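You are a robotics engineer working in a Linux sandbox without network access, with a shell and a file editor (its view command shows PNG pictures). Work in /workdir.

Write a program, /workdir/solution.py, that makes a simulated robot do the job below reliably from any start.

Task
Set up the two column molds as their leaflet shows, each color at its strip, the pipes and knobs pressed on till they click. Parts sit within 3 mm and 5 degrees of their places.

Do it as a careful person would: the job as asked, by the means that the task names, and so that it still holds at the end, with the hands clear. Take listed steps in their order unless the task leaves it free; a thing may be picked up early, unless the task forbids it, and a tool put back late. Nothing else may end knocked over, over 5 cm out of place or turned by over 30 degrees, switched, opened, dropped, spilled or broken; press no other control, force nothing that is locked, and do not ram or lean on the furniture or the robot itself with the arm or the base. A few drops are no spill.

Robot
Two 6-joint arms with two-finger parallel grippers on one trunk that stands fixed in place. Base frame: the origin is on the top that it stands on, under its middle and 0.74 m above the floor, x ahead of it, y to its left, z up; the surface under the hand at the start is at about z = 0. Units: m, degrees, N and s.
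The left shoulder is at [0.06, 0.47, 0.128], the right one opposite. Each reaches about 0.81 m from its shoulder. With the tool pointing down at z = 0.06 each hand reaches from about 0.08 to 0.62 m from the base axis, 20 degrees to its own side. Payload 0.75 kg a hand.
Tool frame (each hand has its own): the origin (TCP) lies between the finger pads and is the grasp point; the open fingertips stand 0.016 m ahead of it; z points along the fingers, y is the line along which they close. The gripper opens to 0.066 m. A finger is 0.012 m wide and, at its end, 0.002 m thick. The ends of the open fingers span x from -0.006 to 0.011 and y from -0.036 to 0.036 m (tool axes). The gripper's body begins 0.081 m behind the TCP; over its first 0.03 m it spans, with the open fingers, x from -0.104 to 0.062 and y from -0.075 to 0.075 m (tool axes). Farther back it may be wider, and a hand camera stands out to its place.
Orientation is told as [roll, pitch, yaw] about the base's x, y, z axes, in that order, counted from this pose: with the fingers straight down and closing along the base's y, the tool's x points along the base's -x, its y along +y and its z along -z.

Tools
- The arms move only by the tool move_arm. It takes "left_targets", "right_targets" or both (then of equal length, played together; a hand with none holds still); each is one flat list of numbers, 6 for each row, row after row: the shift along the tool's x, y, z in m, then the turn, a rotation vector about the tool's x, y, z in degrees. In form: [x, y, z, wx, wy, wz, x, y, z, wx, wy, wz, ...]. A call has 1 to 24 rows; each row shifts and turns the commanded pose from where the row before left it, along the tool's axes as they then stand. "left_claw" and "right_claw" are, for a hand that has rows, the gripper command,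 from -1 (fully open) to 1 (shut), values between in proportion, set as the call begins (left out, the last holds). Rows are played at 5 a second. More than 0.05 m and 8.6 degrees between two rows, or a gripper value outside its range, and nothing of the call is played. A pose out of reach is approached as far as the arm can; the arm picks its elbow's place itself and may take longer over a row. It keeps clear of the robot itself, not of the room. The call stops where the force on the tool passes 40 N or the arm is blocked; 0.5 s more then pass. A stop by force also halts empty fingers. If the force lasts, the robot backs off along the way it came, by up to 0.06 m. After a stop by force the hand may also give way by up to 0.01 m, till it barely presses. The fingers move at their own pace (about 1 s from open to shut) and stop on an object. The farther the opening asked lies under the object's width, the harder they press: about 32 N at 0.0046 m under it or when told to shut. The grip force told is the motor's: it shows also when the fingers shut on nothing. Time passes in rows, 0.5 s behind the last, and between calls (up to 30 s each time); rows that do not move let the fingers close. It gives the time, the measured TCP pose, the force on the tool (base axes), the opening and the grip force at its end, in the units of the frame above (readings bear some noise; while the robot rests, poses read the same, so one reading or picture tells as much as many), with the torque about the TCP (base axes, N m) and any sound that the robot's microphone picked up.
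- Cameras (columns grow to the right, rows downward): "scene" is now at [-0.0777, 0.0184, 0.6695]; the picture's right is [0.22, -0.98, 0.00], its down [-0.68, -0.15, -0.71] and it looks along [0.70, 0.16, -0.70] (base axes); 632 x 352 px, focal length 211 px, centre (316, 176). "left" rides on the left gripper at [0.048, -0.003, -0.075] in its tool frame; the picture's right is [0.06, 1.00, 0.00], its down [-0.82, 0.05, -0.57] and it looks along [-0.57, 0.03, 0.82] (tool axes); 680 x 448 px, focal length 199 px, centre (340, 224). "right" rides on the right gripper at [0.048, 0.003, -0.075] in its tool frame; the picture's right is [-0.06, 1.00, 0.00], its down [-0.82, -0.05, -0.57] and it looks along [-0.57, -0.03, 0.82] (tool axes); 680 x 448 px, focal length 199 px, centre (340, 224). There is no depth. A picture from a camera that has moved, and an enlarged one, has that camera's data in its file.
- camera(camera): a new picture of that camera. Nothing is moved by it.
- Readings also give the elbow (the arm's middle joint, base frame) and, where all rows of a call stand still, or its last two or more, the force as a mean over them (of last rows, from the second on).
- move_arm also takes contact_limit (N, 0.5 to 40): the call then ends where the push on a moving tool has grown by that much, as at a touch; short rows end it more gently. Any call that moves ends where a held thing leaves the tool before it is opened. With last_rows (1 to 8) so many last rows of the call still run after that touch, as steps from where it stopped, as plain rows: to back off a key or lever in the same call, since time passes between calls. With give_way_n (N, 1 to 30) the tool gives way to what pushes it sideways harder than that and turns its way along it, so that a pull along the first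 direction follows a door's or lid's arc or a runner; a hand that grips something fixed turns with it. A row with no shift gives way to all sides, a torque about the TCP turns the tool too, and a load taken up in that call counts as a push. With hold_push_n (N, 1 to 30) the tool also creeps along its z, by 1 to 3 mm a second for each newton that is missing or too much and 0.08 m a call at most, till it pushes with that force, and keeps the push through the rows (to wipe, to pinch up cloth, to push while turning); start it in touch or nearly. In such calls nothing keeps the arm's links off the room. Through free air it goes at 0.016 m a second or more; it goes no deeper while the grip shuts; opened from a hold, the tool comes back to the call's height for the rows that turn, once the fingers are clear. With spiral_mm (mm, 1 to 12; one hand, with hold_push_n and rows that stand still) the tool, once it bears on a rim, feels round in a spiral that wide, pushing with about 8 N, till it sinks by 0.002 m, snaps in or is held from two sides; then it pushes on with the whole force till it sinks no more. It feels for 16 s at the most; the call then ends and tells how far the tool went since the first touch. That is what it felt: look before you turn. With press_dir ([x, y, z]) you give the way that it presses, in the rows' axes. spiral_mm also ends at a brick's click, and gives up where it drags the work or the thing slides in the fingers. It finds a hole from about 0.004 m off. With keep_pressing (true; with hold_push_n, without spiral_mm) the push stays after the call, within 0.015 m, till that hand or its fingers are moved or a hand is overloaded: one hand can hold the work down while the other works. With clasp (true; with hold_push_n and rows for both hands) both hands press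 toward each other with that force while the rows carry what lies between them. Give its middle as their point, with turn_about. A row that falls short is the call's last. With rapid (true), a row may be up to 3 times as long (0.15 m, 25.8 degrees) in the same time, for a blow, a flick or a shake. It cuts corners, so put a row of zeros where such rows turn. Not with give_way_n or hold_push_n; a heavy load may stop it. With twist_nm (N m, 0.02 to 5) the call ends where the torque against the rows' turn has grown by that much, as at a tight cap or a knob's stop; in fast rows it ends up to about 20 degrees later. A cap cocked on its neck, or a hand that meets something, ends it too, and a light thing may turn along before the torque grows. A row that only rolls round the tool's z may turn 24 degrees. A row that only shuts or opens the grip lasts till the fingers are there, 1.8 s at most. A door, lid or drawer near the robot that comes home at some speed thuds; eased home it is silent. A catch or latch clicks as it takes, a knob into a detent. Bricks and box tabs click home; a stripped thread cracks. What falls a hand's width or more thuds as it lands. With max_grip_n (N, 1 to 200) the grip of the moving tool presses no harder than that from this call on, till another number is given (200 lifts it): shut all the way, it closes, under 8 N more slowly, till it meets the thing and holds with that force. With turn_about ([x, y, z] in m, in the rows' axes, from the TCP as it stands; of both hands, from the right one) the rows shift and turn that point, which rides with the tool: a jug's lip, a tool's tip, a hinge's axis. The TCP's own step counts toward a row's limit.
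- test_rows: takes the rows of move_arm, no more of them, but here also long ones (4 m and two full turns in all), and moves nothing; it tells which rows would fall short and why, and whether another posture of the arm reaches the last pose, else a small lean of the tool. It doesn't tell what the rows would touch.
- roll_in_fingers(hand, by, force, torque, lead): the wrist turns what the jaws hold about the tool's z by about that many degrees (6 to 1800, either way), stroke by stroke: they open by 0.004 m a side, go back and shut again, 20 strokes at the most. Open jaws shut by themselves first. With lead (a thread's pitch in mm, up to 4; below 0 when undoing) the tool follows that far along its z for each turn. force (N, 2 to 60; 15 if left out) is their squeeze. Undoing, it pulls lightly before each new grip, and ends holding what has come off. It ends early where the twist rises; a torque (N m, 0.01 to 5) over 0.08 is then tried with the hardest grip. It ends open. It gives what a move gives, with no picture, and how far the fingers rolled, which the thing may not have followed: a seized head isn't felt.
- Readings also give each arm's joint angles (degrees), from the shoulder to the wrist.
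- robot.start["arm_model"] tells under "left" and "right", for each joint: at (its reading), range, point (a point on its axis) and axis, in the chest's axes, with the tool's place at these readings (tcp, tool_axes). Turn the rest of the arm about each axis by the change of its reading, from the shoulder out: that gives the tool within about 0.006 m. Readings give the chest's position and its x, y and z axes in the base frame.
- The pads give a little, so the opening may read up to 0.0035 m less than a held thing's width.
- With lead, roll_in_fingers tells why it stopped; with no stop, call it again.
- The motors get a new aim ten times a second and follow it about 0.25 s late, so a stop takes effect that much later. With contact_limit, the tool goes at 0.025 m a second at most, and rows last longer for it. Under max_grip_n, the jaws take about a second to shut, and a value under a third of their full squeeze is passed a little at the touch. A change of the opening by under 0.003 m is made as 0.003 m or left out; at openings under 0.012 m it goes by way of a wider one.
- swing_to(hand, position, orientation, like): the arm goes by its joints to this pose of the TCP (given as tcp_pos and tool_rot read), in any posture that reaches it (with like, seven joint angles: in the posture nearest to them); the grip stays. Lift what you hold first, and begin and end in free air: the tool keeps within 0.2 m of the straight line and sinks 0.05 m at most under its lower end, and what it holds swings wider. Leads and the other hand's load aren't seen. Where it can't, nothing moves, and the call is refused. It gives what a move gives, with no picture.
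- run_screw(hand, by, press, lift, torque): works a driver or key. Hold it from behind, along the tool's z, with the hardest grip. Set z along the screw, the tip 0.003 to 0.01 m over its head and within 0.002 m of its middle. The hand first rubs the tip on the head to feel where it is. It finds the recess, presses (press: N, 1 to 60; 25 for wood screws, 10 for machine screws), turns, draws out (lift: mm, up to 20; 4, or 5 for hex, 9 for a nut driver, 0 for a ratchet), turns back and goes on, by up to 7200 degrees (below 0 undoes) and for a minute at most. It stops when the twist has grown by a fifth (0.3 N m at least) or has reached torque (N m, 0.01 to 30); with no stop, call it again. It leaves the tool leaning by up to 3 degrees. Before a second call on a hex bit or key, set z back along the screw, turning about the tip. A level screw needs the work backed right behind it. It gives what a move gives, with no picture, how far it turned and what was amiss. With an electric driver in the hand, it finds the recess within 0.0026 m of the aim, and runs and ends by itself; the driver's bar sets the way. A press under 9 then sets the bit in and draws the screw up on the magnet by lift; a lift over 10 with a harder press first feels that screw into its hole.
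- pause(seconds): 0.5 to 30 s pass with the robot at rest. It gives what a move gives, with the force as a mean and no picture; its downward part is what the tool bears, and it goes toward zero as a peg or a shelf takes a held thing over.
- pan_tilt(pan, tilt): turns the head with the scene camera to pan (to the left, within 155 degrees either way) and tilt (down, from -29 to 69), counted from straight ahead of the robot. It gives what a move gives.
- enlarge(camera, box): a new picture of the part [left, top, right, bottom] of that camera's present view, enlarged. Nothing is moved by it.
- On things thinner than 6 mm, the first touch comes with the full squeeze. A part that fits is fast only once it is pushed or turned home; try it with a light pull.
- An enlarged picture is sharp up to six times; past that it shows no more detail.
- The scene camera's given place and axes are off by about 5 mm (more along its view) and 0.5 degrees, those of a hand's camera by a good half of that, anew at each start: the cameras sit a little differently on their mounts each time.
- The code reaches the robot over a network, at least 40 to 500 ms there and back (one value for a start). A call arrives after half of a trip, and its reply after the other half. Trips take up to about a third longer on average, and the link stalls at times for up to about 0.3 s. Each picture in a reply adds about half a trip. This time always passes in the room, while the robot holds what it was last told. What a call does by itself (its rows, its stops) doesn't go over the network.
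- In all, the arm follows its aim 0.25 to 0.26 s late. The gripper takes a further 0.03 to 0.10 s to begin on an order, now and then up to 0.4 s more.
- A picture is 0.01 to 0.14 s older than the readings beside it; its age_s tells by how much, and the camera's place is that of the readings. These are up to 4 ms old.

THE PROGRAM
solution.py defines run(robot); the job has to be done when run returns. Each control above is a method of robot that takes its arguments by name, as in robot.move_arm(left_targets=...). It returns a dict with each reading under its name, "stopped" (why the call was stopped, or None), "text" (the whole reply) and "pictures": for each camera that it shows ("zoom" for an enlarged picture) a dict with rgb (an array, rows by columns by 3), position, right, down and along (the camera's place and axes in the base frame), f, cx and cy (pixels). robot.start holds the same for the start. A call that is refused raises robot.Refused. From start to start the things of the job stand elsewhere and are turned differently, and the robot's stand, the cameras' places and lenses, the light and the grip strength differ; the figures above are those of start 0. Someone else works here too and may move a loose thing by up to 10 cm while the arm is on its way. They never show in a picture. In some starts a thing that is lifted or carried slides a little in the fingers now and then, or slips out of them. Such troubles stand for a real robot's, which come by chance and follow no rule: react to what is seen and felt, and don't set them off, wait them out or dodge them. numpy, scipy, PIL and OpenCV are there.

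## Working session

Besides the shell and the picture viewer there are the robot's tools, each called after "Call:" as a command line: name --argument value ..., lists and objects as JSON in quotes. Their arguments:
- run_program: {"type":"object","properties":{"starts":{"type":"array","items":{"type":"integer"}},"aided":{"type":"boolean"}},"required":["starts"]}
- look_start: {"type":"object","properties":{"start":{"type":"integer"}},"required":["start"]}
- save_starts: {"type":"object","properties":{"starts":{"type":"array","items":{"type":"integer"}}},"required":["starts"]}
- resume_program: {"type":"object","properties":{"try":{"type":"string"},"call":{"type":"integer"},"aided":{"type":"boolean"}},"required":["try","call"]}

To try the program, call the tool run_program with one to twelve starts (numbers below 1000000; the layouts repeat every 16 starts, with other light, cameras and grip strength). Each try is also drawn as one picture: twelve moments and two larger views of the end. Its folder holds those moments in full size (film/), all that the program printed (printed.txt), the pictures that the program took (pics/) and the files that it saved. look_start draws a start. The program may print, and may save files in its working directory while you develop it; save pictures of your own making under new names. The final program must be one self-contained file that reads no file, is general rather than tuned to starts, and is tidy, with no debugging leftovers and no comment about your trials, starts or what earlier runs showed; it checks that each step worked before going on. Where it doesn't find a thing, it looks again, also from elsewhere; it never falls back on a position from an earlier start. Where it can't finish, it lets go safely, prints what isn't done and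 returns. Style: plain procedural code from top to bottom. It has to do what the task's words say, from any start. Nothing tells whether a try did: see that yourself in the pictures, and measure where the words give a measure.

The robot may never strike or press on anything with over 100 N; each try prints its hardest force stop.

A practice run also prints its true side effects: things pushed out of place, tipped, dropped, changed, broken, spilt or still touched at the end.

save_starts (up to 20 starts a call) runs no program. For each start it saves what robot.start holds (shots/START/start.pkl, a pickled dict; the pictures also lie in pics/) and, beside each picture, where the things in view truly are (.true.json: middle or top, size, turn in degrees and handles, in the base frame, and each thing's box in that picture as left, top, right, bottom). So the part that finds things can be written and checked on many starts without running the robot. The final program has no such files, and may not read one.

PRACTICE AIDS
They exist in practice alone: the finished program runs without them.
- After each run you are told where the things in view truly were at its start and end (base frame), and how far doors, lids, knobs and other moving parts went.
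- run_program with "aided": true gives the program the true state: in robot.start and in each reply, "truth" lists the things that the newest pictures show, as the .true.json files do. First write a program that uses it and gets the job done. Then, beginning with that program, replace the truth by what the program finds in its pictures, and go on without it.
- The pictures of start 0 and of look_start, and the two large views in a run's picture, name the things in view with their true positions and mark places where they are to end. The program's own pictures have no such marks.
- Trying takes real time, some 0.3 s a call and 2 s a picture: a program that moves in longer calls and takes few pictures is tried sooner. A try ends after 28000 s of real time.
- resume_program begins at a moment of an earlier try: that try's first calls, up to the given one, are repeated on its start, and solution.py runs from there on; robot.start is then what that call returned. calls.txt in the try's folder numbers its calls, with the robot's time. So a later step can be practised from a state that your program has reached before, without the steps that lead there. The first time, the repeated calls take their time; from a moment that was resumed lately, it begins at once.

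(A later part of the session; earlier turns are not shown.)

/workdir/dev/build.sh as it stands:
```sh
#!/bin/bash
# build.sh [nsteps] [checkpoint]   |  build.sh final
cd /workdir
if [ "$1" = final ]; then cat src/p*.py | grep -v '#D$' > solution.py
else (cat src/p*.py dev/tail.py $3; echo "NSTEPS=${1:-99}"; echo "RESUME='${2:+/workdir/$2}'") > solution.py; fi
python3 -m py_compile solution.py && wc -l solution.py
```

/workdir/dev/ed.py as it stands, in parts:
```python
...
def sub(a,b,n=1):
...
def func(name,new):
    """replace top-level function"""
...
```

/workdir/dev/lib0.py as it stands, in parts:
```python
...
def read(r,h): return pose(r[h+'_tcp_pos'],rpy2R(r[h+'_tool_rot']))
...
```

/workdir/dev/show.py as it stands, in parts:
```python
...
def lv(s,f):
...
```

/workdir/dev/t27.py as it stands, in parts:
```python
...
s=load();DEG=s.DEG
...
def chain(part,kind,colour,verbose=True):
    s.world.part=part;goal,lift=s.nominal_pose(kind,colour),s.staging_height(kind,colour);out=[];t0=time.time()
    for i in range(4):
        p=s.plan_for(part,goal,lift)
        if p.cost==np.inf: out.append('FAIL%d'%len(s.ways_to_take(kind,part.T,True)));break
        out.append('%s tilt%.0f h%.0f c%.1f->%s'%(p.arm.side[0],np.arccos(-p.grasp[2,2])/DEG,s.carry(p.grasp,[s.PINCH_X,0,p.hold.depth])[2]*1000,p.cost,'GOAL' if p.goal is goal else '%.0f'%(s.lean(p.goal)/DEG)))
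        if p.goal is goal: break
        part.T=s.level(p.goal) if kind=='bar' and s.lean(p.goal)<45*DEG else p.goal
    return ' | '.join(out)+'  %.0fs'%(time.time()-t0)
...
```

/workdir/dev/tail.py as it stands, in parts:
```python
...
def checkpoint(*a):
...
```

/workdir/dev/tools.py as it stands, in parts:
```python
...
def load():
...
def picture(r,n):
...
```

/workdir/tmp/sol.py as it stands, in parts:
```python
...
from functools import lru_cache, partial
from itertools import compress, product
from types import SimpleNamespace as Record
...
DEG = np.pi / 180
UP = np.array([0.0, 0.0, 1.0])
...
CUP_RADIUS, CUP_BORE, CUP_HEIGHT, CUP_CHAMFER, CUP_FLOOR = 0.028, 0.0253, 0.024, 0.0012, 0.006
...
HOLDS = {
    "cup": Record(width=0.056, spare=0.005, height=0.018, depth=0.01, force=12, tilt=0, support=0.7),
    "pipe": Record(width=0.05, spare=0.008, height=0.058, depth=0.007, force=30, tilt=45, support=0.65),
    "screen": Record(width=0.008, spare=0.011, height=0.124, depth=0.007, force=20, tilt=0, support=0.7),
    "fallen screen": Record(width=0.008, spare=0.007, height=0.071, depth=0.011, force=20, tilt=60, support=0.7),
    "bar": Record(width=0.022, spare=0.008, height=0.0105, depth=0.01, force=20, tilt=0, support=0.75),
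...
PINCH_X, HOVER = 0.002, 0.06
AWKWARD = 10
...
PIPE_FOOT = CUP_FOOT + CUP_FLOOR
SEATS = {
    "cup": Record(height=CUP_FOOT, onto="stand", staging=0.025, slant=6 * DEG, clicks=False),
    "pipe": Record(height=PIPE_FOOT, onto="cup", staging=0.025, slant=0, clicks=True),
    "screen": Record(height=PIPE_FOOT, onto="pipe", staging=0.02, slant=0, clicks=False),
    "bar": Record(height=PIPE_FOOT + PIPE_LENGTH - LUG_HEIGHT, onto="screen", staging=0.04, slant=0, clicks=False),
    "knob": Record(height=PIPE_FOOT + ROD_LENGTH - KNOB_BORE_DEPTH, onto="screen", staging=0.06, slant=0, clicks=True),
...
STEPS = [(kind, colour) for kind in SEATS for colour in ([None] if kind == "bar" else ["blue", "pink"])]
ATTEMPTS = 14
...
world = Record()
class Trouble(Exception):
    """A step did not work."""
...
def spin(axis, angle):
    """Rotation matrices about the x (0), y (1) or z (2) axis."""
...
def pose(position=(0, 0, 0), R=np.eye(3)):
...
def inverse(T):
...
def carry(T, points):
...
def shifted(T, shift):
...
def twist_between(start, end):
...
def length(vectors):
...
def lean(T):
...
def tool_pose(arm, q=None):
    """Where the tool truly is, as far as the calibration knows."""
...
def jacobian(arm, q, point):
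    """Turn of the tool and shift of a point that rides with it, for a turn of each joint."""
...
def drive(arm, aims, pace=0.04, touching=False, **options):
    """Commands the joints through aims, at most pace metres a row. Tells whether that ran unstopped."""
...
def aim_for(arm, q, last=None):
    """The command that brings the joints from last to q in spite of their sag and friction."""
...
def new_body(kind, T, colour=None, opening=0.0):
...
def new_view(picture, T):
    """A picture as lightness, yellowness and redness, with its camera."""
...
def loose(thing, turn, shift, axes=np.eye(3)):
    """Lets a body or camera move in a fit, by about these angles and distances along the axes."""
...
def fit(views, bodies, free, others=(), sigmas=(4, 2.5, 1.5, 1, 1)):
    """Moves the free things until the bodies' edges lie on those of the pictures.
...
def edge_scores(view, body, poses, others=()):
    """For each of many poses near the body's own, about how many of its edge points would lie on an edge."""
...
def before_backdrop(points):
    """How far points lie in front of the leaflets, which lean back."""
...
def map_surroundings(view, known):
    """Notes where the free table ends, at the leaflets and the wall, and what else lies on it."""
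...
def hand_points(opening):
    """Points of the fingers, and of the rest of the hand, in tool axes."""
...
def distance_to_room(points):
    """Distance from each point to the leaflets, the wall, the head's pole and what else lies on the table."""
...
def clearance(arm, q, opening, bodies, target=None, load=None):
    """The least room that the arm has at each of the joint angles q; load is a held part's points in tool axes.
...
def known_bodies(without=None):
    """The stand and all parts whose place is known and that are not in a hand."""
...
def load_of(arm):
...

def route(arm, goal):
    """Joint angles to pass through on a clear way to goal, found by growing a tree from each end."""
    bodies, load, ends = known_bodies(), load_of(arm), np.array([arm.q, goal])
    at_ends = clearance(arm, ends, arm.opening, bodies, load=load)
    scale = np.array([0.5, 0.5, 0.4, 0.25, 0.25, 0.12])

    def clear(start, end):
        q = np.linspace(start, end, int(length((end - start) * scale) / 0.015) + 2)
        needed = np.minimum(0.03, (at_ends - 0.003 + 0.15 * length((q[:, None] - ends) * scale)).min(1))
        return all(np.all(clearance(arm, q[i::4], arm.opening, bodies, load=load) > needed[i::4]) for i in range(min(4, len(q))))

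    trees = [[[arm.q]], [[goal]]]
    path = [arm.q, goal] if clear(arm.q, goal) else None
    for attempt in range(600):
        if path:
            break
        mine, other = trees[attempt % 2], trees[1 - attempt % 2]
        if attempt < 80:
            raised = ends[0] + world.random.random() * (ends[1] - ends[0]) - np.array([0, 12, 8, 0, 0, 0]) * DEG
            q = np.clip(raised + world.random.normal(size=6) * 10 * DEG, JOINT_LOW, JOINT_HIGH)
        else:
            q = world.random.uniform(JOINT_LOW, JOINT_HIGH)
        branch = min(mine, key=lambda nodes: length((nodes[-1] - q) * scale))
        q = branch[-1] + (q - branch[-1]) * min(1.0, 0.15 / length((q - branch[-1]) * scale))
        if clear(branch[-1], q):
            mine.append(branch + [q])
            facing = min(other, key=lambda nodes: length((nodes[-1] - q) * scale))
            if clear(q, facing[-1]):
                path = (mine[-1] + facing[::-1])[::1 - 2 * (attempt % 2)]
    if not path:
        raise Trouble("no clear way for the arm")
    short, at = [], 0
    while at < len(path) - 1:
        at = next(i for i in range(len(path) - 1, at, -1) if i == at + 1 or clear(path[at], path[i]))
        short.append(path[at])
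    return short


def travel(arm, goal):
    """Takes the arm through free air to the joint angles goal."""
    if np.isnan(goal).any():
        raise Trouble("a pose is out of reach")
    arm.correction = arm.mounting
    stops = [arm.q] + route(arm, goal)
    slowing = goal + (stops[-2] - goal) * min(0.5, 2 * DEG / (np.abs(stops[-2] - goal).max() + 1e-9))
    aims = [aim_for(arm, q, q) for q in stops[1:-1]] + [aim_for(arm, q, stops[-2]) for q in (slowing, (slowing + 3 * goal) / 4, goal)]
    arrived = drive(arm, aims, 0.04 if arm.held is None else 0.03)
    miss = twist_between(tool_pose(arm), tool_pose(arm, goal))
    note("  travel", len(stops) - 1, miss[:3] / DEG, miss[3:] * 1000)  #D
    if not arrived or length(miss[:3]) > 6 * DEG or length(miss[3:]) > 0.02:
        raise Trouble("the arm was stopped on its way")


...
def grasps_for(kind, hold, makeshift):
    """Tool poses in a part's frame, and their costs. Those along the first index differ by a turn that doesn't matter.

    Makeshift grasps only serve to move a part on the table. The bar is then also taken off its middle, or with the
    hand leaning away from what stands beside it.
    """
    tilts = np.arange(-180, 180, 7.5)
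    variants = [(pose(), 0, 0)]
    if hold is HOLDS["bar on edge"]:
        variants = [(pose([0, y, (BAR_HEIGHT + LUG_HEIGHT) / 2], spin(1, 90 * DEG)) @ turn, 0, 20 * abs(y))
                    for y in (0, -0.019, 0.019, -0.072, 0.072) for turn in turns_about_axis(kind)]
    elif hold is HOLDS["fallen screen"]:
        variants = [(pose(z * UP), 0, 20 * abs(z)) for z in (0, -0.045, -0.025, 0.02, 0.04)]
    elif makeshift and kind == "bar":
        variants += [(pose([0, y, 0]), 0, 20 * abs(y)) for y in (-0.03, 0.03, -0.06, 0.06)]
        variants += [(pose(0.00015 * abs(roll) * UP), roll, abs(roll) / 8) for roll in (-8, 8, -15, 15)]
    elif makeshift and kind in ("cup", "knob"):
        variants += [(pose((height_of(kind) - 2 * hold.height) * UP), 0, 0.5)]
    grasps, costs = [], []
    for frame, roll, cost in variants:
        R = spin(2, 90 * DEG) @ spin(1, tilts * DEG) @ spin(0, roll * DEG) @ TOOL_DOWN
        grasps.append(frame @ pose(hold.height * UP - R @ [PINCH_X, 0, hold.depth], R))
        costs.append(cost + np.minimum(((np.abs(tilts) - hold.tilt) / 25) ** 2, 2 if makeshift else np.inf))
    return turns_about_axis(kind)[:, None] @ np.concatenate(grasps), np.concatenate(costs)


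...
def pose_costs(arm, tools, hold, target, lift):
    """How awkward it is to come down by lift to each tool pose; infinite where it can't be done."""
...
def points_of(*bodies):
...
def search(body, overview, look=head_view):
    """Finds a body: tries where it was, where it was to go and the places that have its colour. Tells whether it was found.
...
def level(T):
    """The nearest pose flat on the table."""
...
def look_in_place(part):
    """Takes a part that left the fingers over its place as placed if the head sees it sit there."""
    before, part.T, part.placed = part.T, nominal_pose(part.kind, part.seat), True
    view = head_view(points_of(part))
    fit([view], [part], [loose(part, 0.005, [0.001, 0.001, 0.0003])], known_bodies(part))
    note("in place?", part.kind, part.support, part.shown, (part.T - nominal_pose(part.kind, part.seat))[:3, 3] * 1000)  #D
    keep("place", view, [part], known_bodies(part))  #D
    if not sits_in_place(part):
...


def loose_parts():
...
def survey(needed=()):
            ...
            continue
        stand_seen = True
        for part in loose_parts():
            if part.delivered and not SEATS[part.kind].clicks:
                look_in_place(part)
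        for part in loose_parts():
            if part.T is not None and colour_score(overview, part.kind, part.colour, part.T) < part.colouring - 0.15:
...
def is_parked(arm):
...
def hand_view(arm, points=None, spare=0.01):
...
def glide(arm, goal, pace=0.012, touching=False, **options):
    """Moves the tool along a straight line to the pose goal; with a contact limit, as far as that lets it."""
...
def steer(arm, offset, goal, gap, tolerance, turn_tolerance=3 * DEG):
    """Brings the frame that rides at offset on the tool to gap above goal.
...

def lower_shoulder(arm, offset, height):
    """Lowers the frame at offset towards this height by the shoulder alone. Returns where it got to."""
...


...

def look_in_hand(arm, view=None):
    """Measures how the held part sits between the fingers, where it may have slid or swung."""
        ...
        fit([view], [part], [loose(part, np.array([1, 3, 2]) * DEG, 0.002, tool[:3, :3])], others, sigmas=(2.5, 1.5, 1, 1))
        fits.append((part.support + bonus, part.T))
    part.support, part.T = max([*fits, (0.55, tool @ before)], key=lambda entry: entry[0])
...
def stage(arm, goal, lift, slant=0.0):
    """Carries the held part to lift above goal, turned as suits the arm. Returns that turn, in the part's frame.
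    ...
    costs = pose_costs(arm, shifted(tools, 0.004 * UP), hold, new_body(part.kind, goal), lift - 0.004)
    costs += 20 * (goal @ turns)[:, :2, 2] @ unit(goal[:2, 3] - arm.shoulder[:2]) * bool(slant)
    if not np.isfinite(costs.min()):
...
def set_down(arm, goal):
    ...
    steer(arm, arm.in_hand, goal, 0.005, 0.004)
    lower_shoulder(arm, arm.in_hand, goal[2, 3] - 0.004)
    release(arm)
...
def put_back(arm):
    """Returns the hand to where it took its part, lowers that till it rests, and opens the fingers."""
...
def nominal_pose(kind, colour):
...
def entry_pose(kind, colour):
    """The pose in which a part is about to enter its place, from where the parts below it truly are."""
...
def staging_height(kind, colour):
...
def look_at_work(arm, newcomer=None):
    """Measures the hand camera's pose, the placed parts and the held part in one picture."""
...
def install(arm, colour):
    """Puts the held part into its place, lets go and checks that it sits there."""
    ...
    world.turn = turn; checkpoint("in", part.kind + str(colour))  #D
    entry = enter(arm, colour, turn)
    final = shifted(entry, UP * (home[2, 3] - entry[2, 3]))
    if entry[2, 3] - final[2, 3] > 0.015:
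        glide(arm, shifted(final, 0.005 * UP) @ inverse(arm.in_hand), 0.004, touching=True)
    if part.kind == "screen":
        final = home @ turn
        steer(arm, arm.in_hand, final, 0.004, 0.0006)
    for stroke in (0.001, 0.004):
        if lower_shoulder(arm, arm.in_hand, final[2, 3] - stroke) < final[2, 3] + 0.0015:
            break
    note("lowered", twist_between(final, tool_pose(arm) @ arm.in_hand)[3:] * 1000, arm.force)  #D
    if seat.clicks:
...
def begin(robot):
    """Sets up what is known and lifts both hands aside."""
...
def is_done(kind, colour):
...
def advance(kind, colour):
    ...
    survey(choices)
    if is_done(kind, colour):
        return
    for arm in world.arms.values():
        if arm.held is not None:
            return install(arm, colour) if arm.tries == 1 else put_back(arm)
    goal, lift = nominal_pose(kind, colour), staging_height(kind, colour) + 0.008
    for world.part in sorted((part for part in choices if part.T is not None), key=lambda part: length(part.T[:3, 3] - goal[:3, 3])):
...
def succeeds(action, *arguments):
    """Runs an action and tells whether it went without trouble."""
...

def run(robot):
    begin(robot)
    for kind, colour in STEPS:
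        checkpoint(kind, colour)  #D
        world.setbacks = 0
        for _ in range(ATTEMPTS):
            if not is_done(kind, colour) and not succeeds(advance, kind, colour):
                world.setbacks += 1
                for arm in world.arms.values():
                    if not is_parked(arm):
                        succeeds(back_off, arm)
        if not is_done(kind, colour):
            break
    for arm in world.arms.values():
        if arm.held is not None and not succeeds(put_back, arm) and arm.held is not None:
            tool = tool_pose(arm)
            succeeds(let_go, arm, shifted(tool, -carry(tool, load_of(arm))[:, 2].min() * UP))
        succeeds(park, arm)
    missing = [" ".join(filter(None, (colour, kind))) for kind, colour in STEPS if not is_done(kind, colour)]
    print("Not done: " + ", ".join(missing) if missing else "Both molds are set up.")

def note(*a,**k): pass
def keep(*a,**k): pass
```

```bash
cd /workdir/dev; cat show.py | head -30; cat > t36.py <<'E'
from t27 import *
run='031_start104'
w=pickle.load(open(f'/workdir/runs/{run}/cp_in_pipepink.pkl','rb'))[0];vars(s.world).update(w)
d=pickle.load(open(f'/workdir/runs/{run}/v/0234_hand.pkl','rb'))
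arm=s.world.arms['left'];print(arm.held.kind,arm.q/DEG,arm.in_hand)
arm.q=d['arms']['left']['q'];arm.in_hand=d['arms']['left']['in_hand'];print(arm.in_hand)
def travel(arm,goal):
    arm.correction=arm.mounting
    b,l=s.known_bodies(),s.load_of(arm)
    print('start',arm.q/DEG,'goal',goal/DEG,s.clearance(arm,np.array([arm.q,goal]),arm.opening,b,load=l), s.clearance(arm,np.array([arm.q,goal]),arm.opening,b), s.clearance(arm,np.array([arm.q,goal]),arm.opening,[],load=l))
    print(s.tool_pose(arm,goal))
    for k in range(4):
        t=time.time()
        try: print(len(s.route(arm,goal)),time.time()-t)
        except s.Trouble as e: print(e,time.time()-t)
s.travel=travel
s.stage(arm,s.nominal_pose('pipe','pink'),s.staging_height('pipe','pink'))
E
python3 t36.py
```

```text
# show.py run cols scale call [call ...]  -> tmp/m.png ; suffix r = raw
from tools import *
def lv(s,f):
    d=pickle.load(open(f,'rb'));R=s.Record
    v=s.new_view(dict(rgb=cv2.imdecode(d['jpg'],1),f=d['f'],cx=d['centre'][0],cy=d['centre'][1]),d['T'])
    bodies=[R(**b) for b in d['bodies']];s.world.parts=[R(**b) for b in d['parts']];s.world.stand=R(**d['stand']);vars(s.world).setdefault('seats',{'pink':0.046,'blue':-0.046})
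    v.riders=[(R(**b),T) for b,T in d['riders']]
    if d['tag']=='hand': v.riders=v.riders[:1]
    return v,bodies,[R(**b) for b in d['others']],d
if __name__=='__main__':
    s=load();run=glob.glob(f'/workdir/runs/{sys.argv[1]}*')[0];ims=[]
    for c in sys.argv[4:]:
        fs=sorted(glob.glob(f"{run}/v/{int(c.rstrip('rc')):04d}_*.pkl"));im=None
        for f in fs:
            v,b,o,d=lv(s,f)
            if im is not None: v.rgb=im[:,:,::-1]
            im=draw(s,v,[] if c.endswith('r') else b,o)
        if im is not None: cv2.putText(im,c,(4,16),0,0.6,(0,255,255),1);ims.append(im)
    mont(ims,int(sys.argv[2]),'/workdir/tmp/m.png',float(sys.argv[3]))
pipe [ 16.994  28.131  85.164  38.684 103.781  43.833] [[ 0.617 -0.002  0.787 -0.043]
 [-0.004 -1.     0.001 -0.   ]
 [ 0.787 -0.004 -0.617  0.044]
 [ 0.     0.     0.     1.   ]]
[[ 0.507 -0.003  0.862 -0.048]
 [-0.009 -1.     0.002  0.   ]
 [ 0.862 -0.008 -0.507  0.034]
 [ 0.     0.     0.     1.   ]]
start [ 35.188  27.03   83.894 -26.122  82.218 116.001] goal [ 15.906  31.876  84.004  42.844 108.456  42.999] [0.049 0.023] [0.049 0.023] [0.049 0.023]
[[-0.443 -0.485 -0.754  0.373]
 [-0.247  0.875 -0.417  0.244]
 [ 0.862  0.002 -0.507  0.12 ]
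 [ 0.     0.     0.     1.   ]]
2 0.06172060966491699
2 0.7984697818756104
2 0.08748722076416016
3 0.044641733169555664
```

```bash
cd /workdir/dev; python3 - <<'E'
s=open('t36.py').read()
s=s.replace("def travel","""for p,x in zip(s.world.parts,d['parts']): vars(p).update(x)
for n in (218,237):
  pass
v=s.new_view(picture(f'/workdir/runs/{run}',int(sys.argv[1])),s.world.head_as_read@s.world.head_error);print(v.f)
o=pickle.load(open(f'/workdir/runs/{run}/v/0221_overview.pkl','rb'))
s.map_surroundings(v,[s.Record(**b) for b in o['bodies']])
print([(p.kind,p.T[:3,3].round(3),p is arm.held) for p in s.world.parts])
def travel""")
open('t36.py','w').write(s)
E
python3 t36.py 218; grep -n "def map_surroundings" -A42 ../src/p4*.py
```

```text
pipe [ 16.994  28.131  85.164  38.684 103.781  43.833] [[ 0.617 -0.002  0.787 -0.043]
 [-0.004 -1.     0.001 -0.   ]
 [ 0.787 -0.004 -0.617  0.044]
 [ 0.     0.     0.     1.   ]]
[[ 0.507 -0.003  0.862 -0.048]
 [-0.009 -1.     0.002  0.   ]
 [ 0.862 -0.008 -0.507  0.034]
 [ 0.     0.     0.     1.   ]]
230.0
[('screen', array([ 0.369,  0.449, -0.   ]), False), ('screen', array([ 0.442, -0.075, -0.   ]), False), ('knob', array([ 0.212,  0.294, -0.   ]), False), ('knob', array([ 0.203,  0.061, -0.   ]), False), ('bar', array([ 0.239,  0.372, -0.   ]), False), ('pipe', array([0.367, 0.15 , 0.018]), False), ('pipe', array([0.486, 0.344, 0.084]), True), ('cup', array([0.369, 0.242, 0.012]), False), ('cup', array([0.368, 0.15 , 0.012]), False)]
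start [ 35.188  27.03   83.894 -26.122  82.218 116.001] goal [ 15.906  31.876  84.004  42.844 108.456  42.999] [0.049 0.023] [0.049 0.023] [0.049 0.023]
[[-0.443 -0.485 -0.754  0.373]
 [-0.247  0.875 -0.417  0.244]
 [ 0.862  0.002 -0.507  0.12 ]
 [ 0.     0.     0.     1.   ]]
2 0.06549334526062012
2 0.8351852893829346
2 0.09360241889953613
3 0.04714322090148926
209:def map_surroundings(view, known):
210-    """Notes where the free table ends, at the leaflets and the wall, and what else lies on it."""
211-    wood = sample(view, colour_maps(view)["wood"], TABLE) > 0.5
212-    patches, _ = ndimage.label(ndimage.binary_opening(wood, np.ones((3, 3))))
213-    bare = np.isin(patches, np.flatnonzero(np.bincount(patches.ravel())[1:] > 300) + 1)
214-    ends = np.where(bare, TABLE[..., 0], -1).max(0)
215-    world.backdrop = ndimage.grey_erosion(ndimage.grey_closing(ends, 41, mode="nearest"), 5)
216-    world.wall = np.median(np.where(bare, TABLE[..., 1], -1).max(1)[(GRID_X > 0.25) & (GRID_X < 0.55)])
217-    unexplained = sample(view, ~silhouettes(view, known, int(view.f / 60)), TABLE) & (before_backdrop(TABLE) > 0.01)
218-    clutter = ndimage.binary_opening(~wood & unexplained, np.ones((2, 2)))
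219-    world.clutter = ndimage.distance_transform_edt(~clutter) * GRID_STEP
```

```bash
cd /workdir/dev; python3 - <<'E'
s=open('t36.py').read()
a=s.index("    print('start'");b=s.index("s.travel=")
s=s[:a]+"""    print('goal',goal/DEG,s.clearance(arm,np.array([goal]),arm.opening,b,load=l))
    for j in range(6): print(j,s.clearance(arm,goal+np.outer([-6,-3,3,6],np.eye(6)[j])*DEG,arm.opening,b,load=l))
    T=s.tool_pose(arm,goal);P=s.carry(T,s.hand_points(0.049)[1]);print('room',s.distance_to_room(P).min(),s.before_backdrop(P).min(),s.world.wall)
    for q in (arm.q,s.PARKED):
      arm.q=q;res=[]
      for k in range(12):
        t=time.time()
        try: res.append('%d/%.1f'%(len(s.route(arm,goal)),time.time()-t))
        except s.Trouble as e: res.append('FAIL')
      print(res)
"""+s[b:]
open('t36.py','w').write(s)
E
python3 t36.py 218 | tail -10; grep -l "no clear way" /workdir/runs/0[23]*/log.txt
```

```text
goal [ 15.906  31.876  84.004  42.844 108.456  42.999] [0.023]
0 [0.02  0.023 0.023 0.01 ]
1 [ 0.023  0.023  0.003 -0.012]
2 [0.02  0.023 0.014 0.007]
3 [0.01  0.016 0.023 0.02 ]
4 [0.008 0.015 0.02  0.017]
5 [0.021 0.022 0.022 0.021]
room 0.035531425814437356 0.035531425814437356 0.7040000000000012
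['2/0.1', '2/0.8', '2/0.1', '3/0.0', 'FAIL', '2/0.7', 'FAIL', 'FAIL', 'FAIL', 'FAIL', '2/0.2', '2/0.2']
['3/0.3', '2/0.2', '2/0.7', 'FAIL', '2/0.4', 'FAIL', '2/2.0', 'FAIL', '2/1.8', '2/0.2', '2/1.8', '2/1.0']
/workdir/runs/031_start104/log.txt
```

```bash
cd /workdir/dev; cat > e1.py <<'E'
from ed import *
# route with a second, smaller margin
sub('''def route(arm, goal):
    """Joint angles to pass through on a clear way to goal, found by growing a tree from each end."""''','''def route(arm, goal, margin):
    """Joint angles to pass through on a way to goal with this much room, found by growing a tree from each end."""''')
sub("needed = np.minimum(0.03, (at_ends","needed = np.minimum(margin, (at_ends")
sub("for attempt in range(600):","for attempt in range(400):")
sub('''    if not path:
        raise Trouble("no clear way for the arm")
    short, at = [], 0
    while at < len(path) - 1:''','''    short, at = [], 0
    while path and at < len(path) - 1:''')
sub('''    stops = [arm.q] + route(arm, goal)
''','''    stops = [arm.q] + (route(arm, goal, 0.03) or route(arm, goal, 0.018))
    if len(stops) == 1:
        raise Trouble("there is no clear way for the arm")
''')
# the camera must not look along an upright screen's rod
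sub('''    grasps, costs = [], []
    for frame, roll, cost in variants:''','''    tilt_costs = np.minimum(((np.abs(tilts) - hold.tilt) / 25) ** 2, 2 if makeshift else np.inf)
    tilt_costs += AWKWARD * (tilts > 10) * (hold is HOLDS["screen"] and not makeshift)
    grasps, costs = [], []
    for frame, roll, cost in variants:''')
sub("costs.append(cost + np.minimum(((np.abs(tilts) - hold.tilt) / 25) ** 2, 2 if makeshift else np.inf))","costs.append(cost + tilt_costs)")
sub('''    hand leaning away from what stands beside it.
''','''    hand leaning away from what stands beside it. A screen is best not held so that the camera looks along its rod.
''')
sub('"screen": Record(height=PIPE_FOOT, onto="pipe", staging=0.02, slant=0, clicks=False)','"screen": Record(height=PIPE_FOOT, onto="pipe", staging=0.02, slant=5 * DEG, clicks=False)')
func('look_in_hand','''
def fits_in_hand(arm, view, swing):
    """Fits of the held part, as (support, pose), from where it was after this swing in the fingers, and from the best pose near that."""
    part, tool, others, fits = arm.held, tool_pose(arm), known_bodies(), []
    pinch = pose([PINCH_X, 0, arm.hold.depth])
    swings, x, z = (grid.ravel() for grid in np.meshgrid(np.linspace(-12, 12, 17) * DEG, *[np.linspace(-0.009, 0.009, 19)] * 2))
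    poses = tool @ pinch @ pose(np.c_[x, 0 * x, z], spin(1, swing + swings)) @ inverse(pinch) @ arm.in_hand
    part.T = poses[len(poses) // 2]
    for bonus, part.T in ((0.05 * (not swing), part.T), (0, poses[edge_scores(view, part, poses, others).argmax()])):
        fit([view], [part], [loose(part, np.array([1, 3, 2]) * DEG, 0.002, tool[:3, :3])], others, sigmas=(2.5, 1.5, 1, 1))
        fits.append((part.support * (part.shown >= 15) + bonus, part.T))
    return fits


def look_in_hand(arm, view=None):
    """Measures how the held part sits between the fingers, where it may have slid or swung."""
    part, tool, before = arm.held, tool_pose(arm), arm.in_hand
    part.T = tool @ before
    points = points_of(part)
    view = view or hand_view(arm, points, 0.015)
    fits = [(0.6, part.T), *fits_in_hand(arm, view, 0)]
    if max(support for support, _ in fits) < 0.7:
        view = hand_view(arm, points, 0.05)
        for swing in np.array([-45, -30, -15, 15, 30, 45]) * DEG:
            fits += [(support - 0.08, T) for support, T in fits_in_hand(arm, view, swing)]
    part.support, part.T = max(fits, key=lambda entry: entry[0])
    arm.in_hand = inverse(tool) @ part.T
    note("in hand", part.kind, twist_between(before, arm.in_hand)[:3] / DEG, twist_between(before, arm.in_hand)[3:] * 1000, [f[0] for f in fits[1:]], part.shown, arm.opening)  #D
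    keep("hand", view, [part])  #D
''')
E
python3 e1.py; cat > t37.py <<'E'
from t27 import *
import re
# replay of wide in-hand searches on kept views
for a in sys.argv[1:]:
    run,c=a.split(':');f=glob.glob(f'/workdir/runs/{run}/v/{int(c):04d}_hand.pkl')[0]
    w=pickle.load(open(f'/workdir/runs/{run}/cp_pipe_blue.pkl','rb'))[0];vars(s.world).update(w)
    v,b,o,d=lv(s,f);part=b[0]
    side=min(d['arms'],key=lambda k:np.abs(d['arms'][k]['tool']@d['arms'][k]['lens']-v.T).sum());A=d['arms'][side]
    s.world.parts=[p for p in s.world.parts if p.T is None or np.abs(p.T-part.T).max()>1e-9]
    arm=s.world.arms[side];arm.held=part;arm.in_hand=A['in_hand'];arm.hold=s.HOLDS[part.kind];s.tool_pose=lambda arm,q=None:A['tool']
    t=time.time();out=[]
    for sw in (0,-45,-30,-15,15,30,45):
        fits=s.fits_in_hand(arm,v,sw*DEG);sup,T=max(fits,key=lambda e:e[0]);tw=s.twist_between(arm.in_hand,s.inverse(A['tool'])@T)
        out.append('%d: %.2f %.0f'%(sw,sup,tw[1]/DEG))
    print(a,part.kind,' | '.join(out),'%.1fs'%(time.time()-t))
E
python3 t37.py 031_start104:172 031_start104:186 031_start104:191 031_start104:211 029_start19:334 031_start104:320 031_start104:322 031_start104:333 031_start104:156
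cd ..; cat runs/0[23][0189]_*/log.txt | grep "in hand" | python3 -c "
import sys,re,collections,numpy as np
R=collections.defaultdict(list)
for l in sys.stdin:
    m=re.search(r'in hand (\w+).*\((.*)\) (\d+)',l)
    if m: R[m[1]].append((max(map(float,m[2].split())),int(m[3])))
for k,v in R.items():
    v=np.array(v);print(k,len(v),[(v[:,0]<t).sum() for t in (.55,.6,.65,.7,.75)],np.sort(v[:,1])[:6])
"
```

```text
031_start104:172 pipe 0: 0.46 -12 | -45: 0.70 -31 | -30: 0.43 -26 | -15: 0.46 -16 | 15: 0.73 27 | 30: 0.66 41 | 45: 0.65 45 0.6s
031_start104:186 pipe 0: 0.50 -12 | -45: 0.61 -33 | -30: 0.46 -20 | -15: 0.53 -14 | 15: 0.64 6 | 30: 0.61 42 | 45: 0.73 45 0.6s
031_start104:191 pipe 0: 0.54 0 | -45: 0.53 -31 | -30: 0.48 -22 | -15: 0.52 -21 | 15: 0.70 9 | 30: 0.71 42 | 45: 0.77 45 0.6s
031_start104:211 pipe 0: 0.48 -1 | -45: 0.63 -41 | -30: 0.63 -41 | -15: 0.43 -28 | 15: 0.60 11 | 30: 0.54 42 | 45: 0.54 45 0.6s
029_start19:334 pipe 0: 0.84 -9 | -45: 0.81 -31 | -30: 0.80 -26 | -15: 0.76 -17 | 15: 0.60 2 | 30: 0.58 18 | 45: 0.56 57 0.6s
031_start104:320 screen 0: 0.87 -5 | -45: 0.30 -37 | -30: 0.56 -21 | -15: 0.98 -4 | 15: 0.64 3 | 30: 0.48 21 | 45: 0.40 57 0.3s
031_start104:322 screen 0: 0.98 -0 | -45: 0.45 -33 | -30: 0.49 -18 | -15: 0.62 -4 | 15: 0.80 6 | 30: 0.62 18 | 45: 0.36 36 0.3s
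031_start104:333 screen 0: 0.81 -1 | -45: 0.70 -32 | -30: 0.85 -24 | -15: 0.78 -22 | 15: 0.88 7 | 30: 0.58 30 | 45: 0.68 32 0.3s
031_start104:156 pipe 0: 0.95 0 | -45: 0.58 -45 | -30: 0.58 -17 | -15: 0.70 -3 | 15: 0.79 2 | 30: 0.74 20 | 45: 0.58 56 0.6s
cup 405 [np.int64(1), np.int64(1), np.int64(1), np.int64(2), np.int64(2)] [157. 167. 178. 180. 180. 183.]
pipe 443 [np.int64(11), np.int64(15), np.int64(16), np.int64(19), np.int64(29)] [94. 94. 98. 98. 98. 99.]
screen 380 [np.int64(0), np.int64(0), np.int64(0), np.int64(0), np.int64(0)] [27. 29. 30. 34. 34. 35.]
bar 169 [np.int64(0), np.int64(0), np.int64(0), np.int64(0), np.int64(0)] [139. 141. 187. 190. 190. 194.]
knob 333 [np.int64(0), np.int64(0), np.int64(0), np.int64(0), np.int64(0)] [28. 30. 31. 32. 32. 34.]
```

```bash
cd /workdir/dev; python3 show.py 031_start104 3 0.75 156 186r 211r 320 322 333
```

```text
(no output)
```

View /workdir/tmp/m.png

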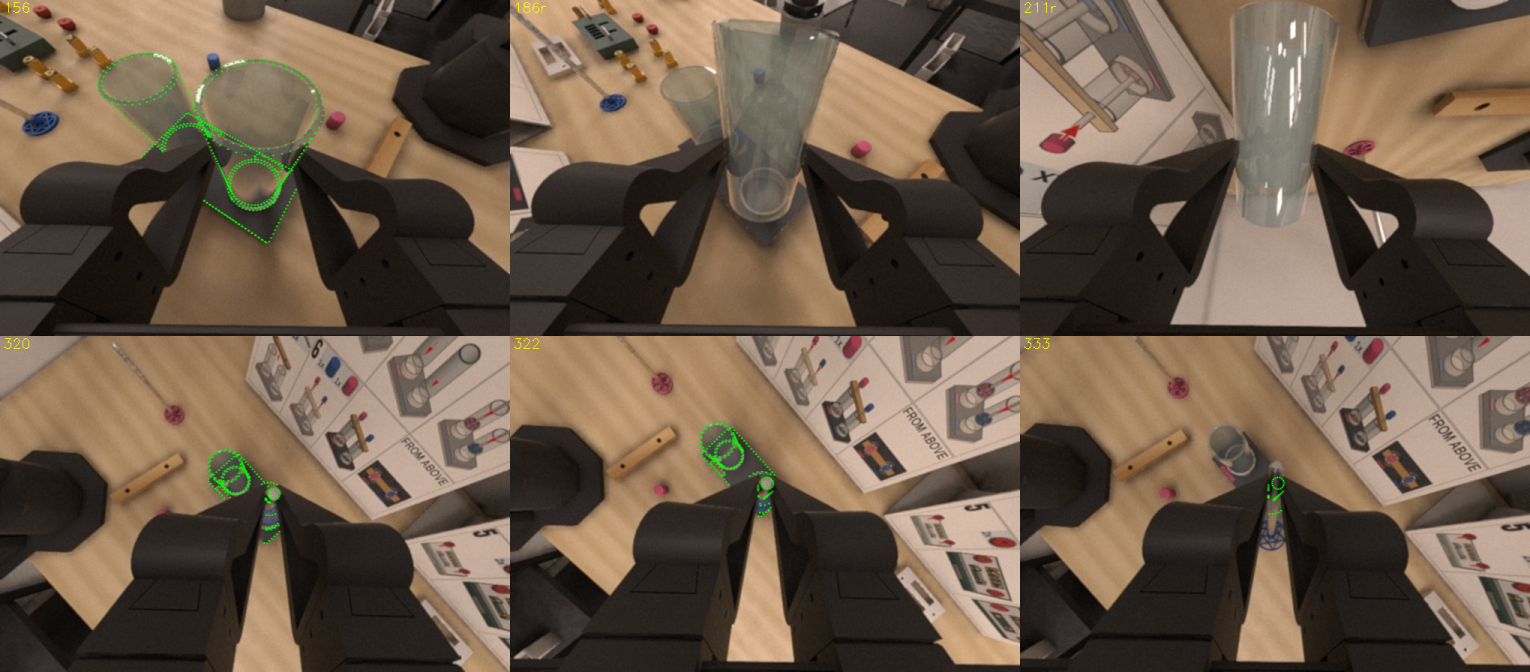

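```bash
cd /workdir/dev; cat > e2.py <<'E'
from ed import *
sub('''(hold is HOLDS["screen"] and not makeshift)''','''(kind == "screen" and not makeshift)''')
sub("A screen is best not held so that the camera looks along its rod.","A screen is best not held so that the fingers hide its disc.")
sub('''    if max(support for support, _ in fits) < 0.7:''','''    if max(support for support, _ in fits) <= 0.6:''')
sub("(support - 0.08, T)","(support - 0.1, T)")
sub("fits.append((part.support * (part.shown >= 15) + bonus, part.T))","fits.append((part.support + bonus, part.T))")
func('enter','''
def height_held(arm):
    return (tool_pose(arm) @ arm.in_hand)[2, 3]


def dips_in(arm, entry, final):
    """Lowers the held part gently from entry towards final. Tells whether it went in without being held up or turned aside."""
    part, top = arm.held, entry[2, 3]
    for stroke in (0.005, 0.008):
        lower_shoulder(arm, top - stroke)
        if height_held(arm) < top - 0.003:
            break
        if stroke == 0.008 or (part.kind == "screen" and height_held(arm) > top - 0.001):
            return False
    look_in_hand(arm)
    miss = twist_between(entry, part.T)[3:]
    note("dip", part.kind, twist_between(entry, part.T)[:3] / DEG, miss * 1000, arm.force)  #D
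    if miss[2] > -0.002 or length(miss[:2]) > 0.004 or lean(part.T) > lean(entry) + 3 * DEG:
        return False
    if top - final[2, 3] < 0.015:
        return True
    for goal in (shifted(entry, -0.012 * UP), shifted(final, 0.005 * UP)):
        if goal[2, 3] < height_held(arm) - 0.003:
            glide(arm, goal @ inverse(arm.in_hand), 0.004, touching=True)
        if height_held(arm) > goal[2, 3] + 0.005:
            return False
    return True


def enter(arm, colour, turn):
    """Lines the held part up over its place and lowers it most of the way in. Returns the pose in which it is to end.

    If it keeps landing on the rim, it is aimed farther and farther round the measured place.
    """
    kind, home = arm.held.kind, nominal_pose(arm.held.kind, colour)
    gap = 0.005 + CUP_RADIUS * lean(turn)
    for attempt in range(10):
        look_at_work(arm)
        glide(arm, shifted(entry_pose(kind, colour) @ turn, (gap + 0.004) * UP) @ inverse(arm.in_hand), 0.006)
        look_at_work(arm)
        entry = shifted(entry_pose(kind, colour) @ turn, spin(2, 2.4 * attempt) @ [0.0006 * max(attempt - 1, 0) ** 0.5, 0, 0])
        final = home @ level(turn) if kind == "screen" else shifted(entry, UP * (home[2, 3] - entry[2, 3]))
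        steer(arm, arm.in_hand, entry, gap + 0.001, 0.0006, (0.4 if kind == "bar" else 5) * DEG)
        if dips_in(arm, entry, final):
            note("entry", kind, attempt)  #D
            return final
        note("no entry", kind, attempt, twist_between(entry, tool_pose(arm) @ arm.in_hand)[3:] * 1000, arm.force)  #D
        glide(arm, shifted(entry, SEATS[kind].staging * UP) @ inverse(arm.in_hand), 0.006)
    raise Trouble("it doesn't go in")
''')
func('lower_shoulder','''
def lower_shoulder(arm, height):
    """Lowers the held part's foot towards this height by the shoulder alone."""
    foot = (tool_pose(arm) @ arm.in_hand)[:3, 3]
    q = arm.q + np.eye(6)[1] * (height - foot[2]) / jacobian(arm, arm.q, foot)[5, 1]
    drive(arm, [np.where(np.arange(6) == 1, aim_for(arm, q), arm.aim)], pace=0.003, touching=True)
''')
sub("lower_shoulder(arm, arm.in_hand, goal[2, 3] - 0.004)","lower_shoulder(arm, goal[2, 3] - 0.004)")
sub('''    entry = enter(arm, colour, turn)
    final = shifted(entry, UP * (home[2, 3] - entry[2, 3]))
    if entry[2, 3] - final[2, 3] > 0.015:
        glide(arm, shifted(final, 0.005 * UP) @ inverse(arm.in_hand), 0.004, touching=True)
    if part.kind == "screen":
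        final = home @ turn
        steer(arm, arm.in_hand, final, 0.004, 0.0006)
    for stroke in (0.001, 0.004):
        if lower_shoulder(arm, arm.in_hand, final[2, 3] - stroke) < final[2, 3] + 0.0015:
            break
''','''    final = enter(arm, colour, turn)
    if part.kind == "screen":
        steer(arm, arm.in_hand, final, 0.004, 0.0006)
    for stroke in (0.001, 0.004):
        lower_shoulder(arm, final[2, 3] - stroke)
        if height_held(arm) < final[2, 3] + 0.0015:
            break
''')
sub('''    costs += 20 * (goal @ turns)''','''    if slant and part.kind == "screen":
        upright = goal @ np.array([level(T) for T in turns]) @ inverse(arm.in_hand)
        costs += pose_costs(arm, shifted(upright, 0.004 * UP), hold, new_body(part.kind, goal), 0.01)
    costs += 20 * (goal @ turns)''')
# cups are checked at each survey
sub('''        for part in loose_parts():
            if part.delivered and not SEATS[part.kind].clicks:
                look_in_place(part)
''','''        for part in [cup for cup in world.parts if cup.placed and cup.kind == "cup"] + loose_parts():
            if part.delivered and not SEATS[part.kind].clicks:
                look_in_place(part)
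''')
sub('''"""Takes a part that left the fingers over its place as placed if the head sees it sit there."""''','''"""Takes a part that left the fingers over its place as placed if, and only if, the head sees it sit there."""''')
func('is_done','''
def steps_left():
    """The steps from the first one on whose part is not in its place."""
    done = [(part.kind, part.seat) for part in world.parts if part.placed]
    return list(dropwhile(done.__contains__, STEPS))
''')
sub("from itertools import compress, product","from itertools import compress, dropwhile, product")
sub('''    if is_done(kind, colour):
        return
    for arm in world.arms.values():
        if arm.held is not None:
            return install(arm, colour) if arm.tries == 1 else put_back(arm)
''','''    if steps_left()[:1] != [(kind, colour)]:
        return
    for arm in world.arms.values():
        if arm.held is not None:
            return install(arm, colour) if arm.tries == 1 and arm.held.kind == kind else put_back(arm)
    if kind == "cup" and any(part.placed and part.seat == colour for part in world.parts):
        raise Trouble(f"the {colour} mold has been knocked out of its recess")
''')
func('run','''
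def run(robot):
    begin(robot)
    attempts, setbacks = Counter(), Counter()
    while steps_left() and attempts[steps_left()[0]] < ATTEMPTS:
        step = steps_left()[0]
        if not attempts[step]: checkpoint(*step)  #D
        attempts[step] += 1
        world.setbacks = setbacks[step]
        if not succeeds(advance, *step):
            setbacks[step] += 1
            for arm in world.arms.values():
                if not is_parked(arm):
                    succeeds(back_off, arm)
        if not steps_left():
            succeeds(survey)
    for arm in world.arms.values():
        if arm.held is not None and not succeeds(put_back, arm) and arm.held is not None:
            tool = tool_pose(arm)
            succeeds(let_go, arm, shifted(tool, -carry(tool, load_of(arm))[:, 2].min() * UP))
        succeeds(park, arm)
    missing = [" ".join(filter(None, (colour, kind))) for kind, colour in steps_left()]
    print("Not done: " + ", ".join(missing) if missing else "Both molds are set up.")
''')
sub("import re\n","import re\nfrom collections import Counter\n")
E
python3 e2.py; python3 lint.py; cat > t38.py <<'E'
from t27 import *
for r in sorted(glob.glob('/workdir/runs/031_*')+glob.glob('/workdir/runs/020_start1[2-5]')):
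    out=[]
    for col in ('blue','pink'):
        w=pickle.load(open(f'{r}/cp_screen_{col}.pkl','rb'))[0];vars(s.world).update(w,setbacks=0)
        for p in s.world.parts: vars(p).setdefault('refuted',[])
        x=[p for p in s.world.parts if p.kind=='screen' and p.colour==col][0]
        out.append(chain(x,'screen',col))
    print(r[-11:],' || '.join(out),flush=True)
E
python3 t38.py
```

```text
UNDEFINED experiment in run
unused: ['_copy']
long: [1847, 1860, 1862, 1866]
020_start12 l tilt8 h124 c0.1->GOAL  1s || l tilt8 h124 c0.6->GOAL  0s
020_start13 l tilt15 h124 c0.4->GOAL  0s || l tilt0 h124 c0.0->GOAL  1s
020_start14 l tilt0 h124 c0.0->GOAL  1s || l tilt0 h124 c0.0->GOAL  1s
020_start15 l tilt15 h124 c0.4->GOAL  1s || l tilt0 h124 c0.0->GOAL  1s
31_start100 l tilt23 h124 c1.1->GOAL  0s || l tilt0 h124 c0.0->GOAL  1s
31_start101 l tilt8 h124 c0.2->GOAL  1s || l tilt0 h124 c0.0->GOAL  1s
31_start102 l tilt23 h124 c1.1->GOAL  0s || l tilt0 h124 c0.0->GOAL  1s
31_start103 r tilt30 h124 c2.0->GOAL  0s || l tilt0 h124 c0.0->GOAL  1s
31_start104 l tilt38 h124 c5.8->GOAL  0s || l tilt0 h124 c0.0->GOAL  1s
31_start105 r tilt23 h124 c1.1->GOAL  1s || l tilt0 h124 c0.0->GOAL  1s
31_start106 l tilt15 h124 c0.4->GOAL  1s || l tilt0 h124 c0.0->GOAL  1s
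31_start107 l tilt15 h124 c0.4->GOAL  1s || l tilt0 h124 c0.0->GOAL  1s
031_start96 l tilt8 h124 c0.3->GOAL  1s || l tilt0 h124 c0.0->GOAL  1s
031_start97 l tilt15 h124 c0.4->GOAL  1s || l tilt0 h124 c0.0->GOAL  1s
031_start98 l tilt8 h124 c0.1->GOAL  1s || l tilt0 h124 c0.0->GOAL  1s
031_start99 l tilt15 h124 c0.4->GOAL  0s || l tilt0 h124 c0.0->GOAL  1s
```

```bash
cd /workdir/dev; python3 - <<'E'
from ed import *
sub('''AWKWARD * (tilts > 10) * (kind''','''AWKWARD * ((tilts < -25) | (tilts > 10)) * (kind''')
sub("A screen is best not held so that the fingers hide its disc.","A screen is installed with little tilt, which keeps its disc in view.")
E
sed -i 's/s.staging_height(kind,colour);out/s.staging_height(kind,colour)+0.008;out/' t27.py; python3 t38.py | grep "10[0-7]"; grep -n "def grasps_for" -A10 ../src/p5*.py
```

```text
31_start100 l tilt23 h124 c1.2->GOAL  1s || l tilt0 h124 c0.0->GOAL  1s
31_start101 l tilt15 h124 c0.4->GOAL  1s || l tilt0 h124 c0.0->GOAL  1s
31_start102 l tilt23 h124 c1.1->GOAL  1s || l tilt0 h124 c0.0->GOAL  1s
31_start103 r tilt0 h124 c1.5->0 | l tilt23 h124 c1.5->GOAL  3s || l tilt0 h124 c0.0->GOAL  1s
31_start104 r tilt38 h124 c2.5->0 | l tilt0 h124 c0.0->GOAL  2s || l tilt0 h124 c0.0->GOAL  1s
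31_start105 r tilt23 h124 c2.7->GOAL  1s || l tilt0 h124 c0.0->GOAL  1s
31_start106 l tilt15 h124 c0.4->GOAL  1s || l tilt0 h124 c0.0->GOAL  1s
31_start107 l tilt15 h124 c0.4->GOAL  1s || l tilt0 h124 c0.0->GOAL  1s
159:def grasps_for(kind, hold, makeshift):
160-    """Tool poses in a part's frame, and their costs. Those along the first index differ by a turn that doesn't matter.
161-
162-    Makeshift grasps only serve to move a part on the table. The bar is then also taken off its middle, or with the
163-    hand leaning away from what stands beside it. A screen is installed with little tilt, which keeps its disc in view.
164-    """
165-    tilts = np.arange(-180, 180, 7.5)
166-    variants = [(pose(), 0, 0)]
167-    if hold is HOLDS["bar on edge"]:
168-        variants = [(pose([0, y, (BAR_HEIGHT + LUG_HEIGHT) / 2], spin(1, 90 * DEG)) @ turn, 0, 20 * abs(y))
169-                    for y in (0, -0.019, 0.019, -0.072, 0.072) for turn in turns_about_axis(kind)]
```

```bash
cd /workdir; dev/build.sh; cp -r src tmp/src_ctx8a
```

```text
1950 solution.py
```

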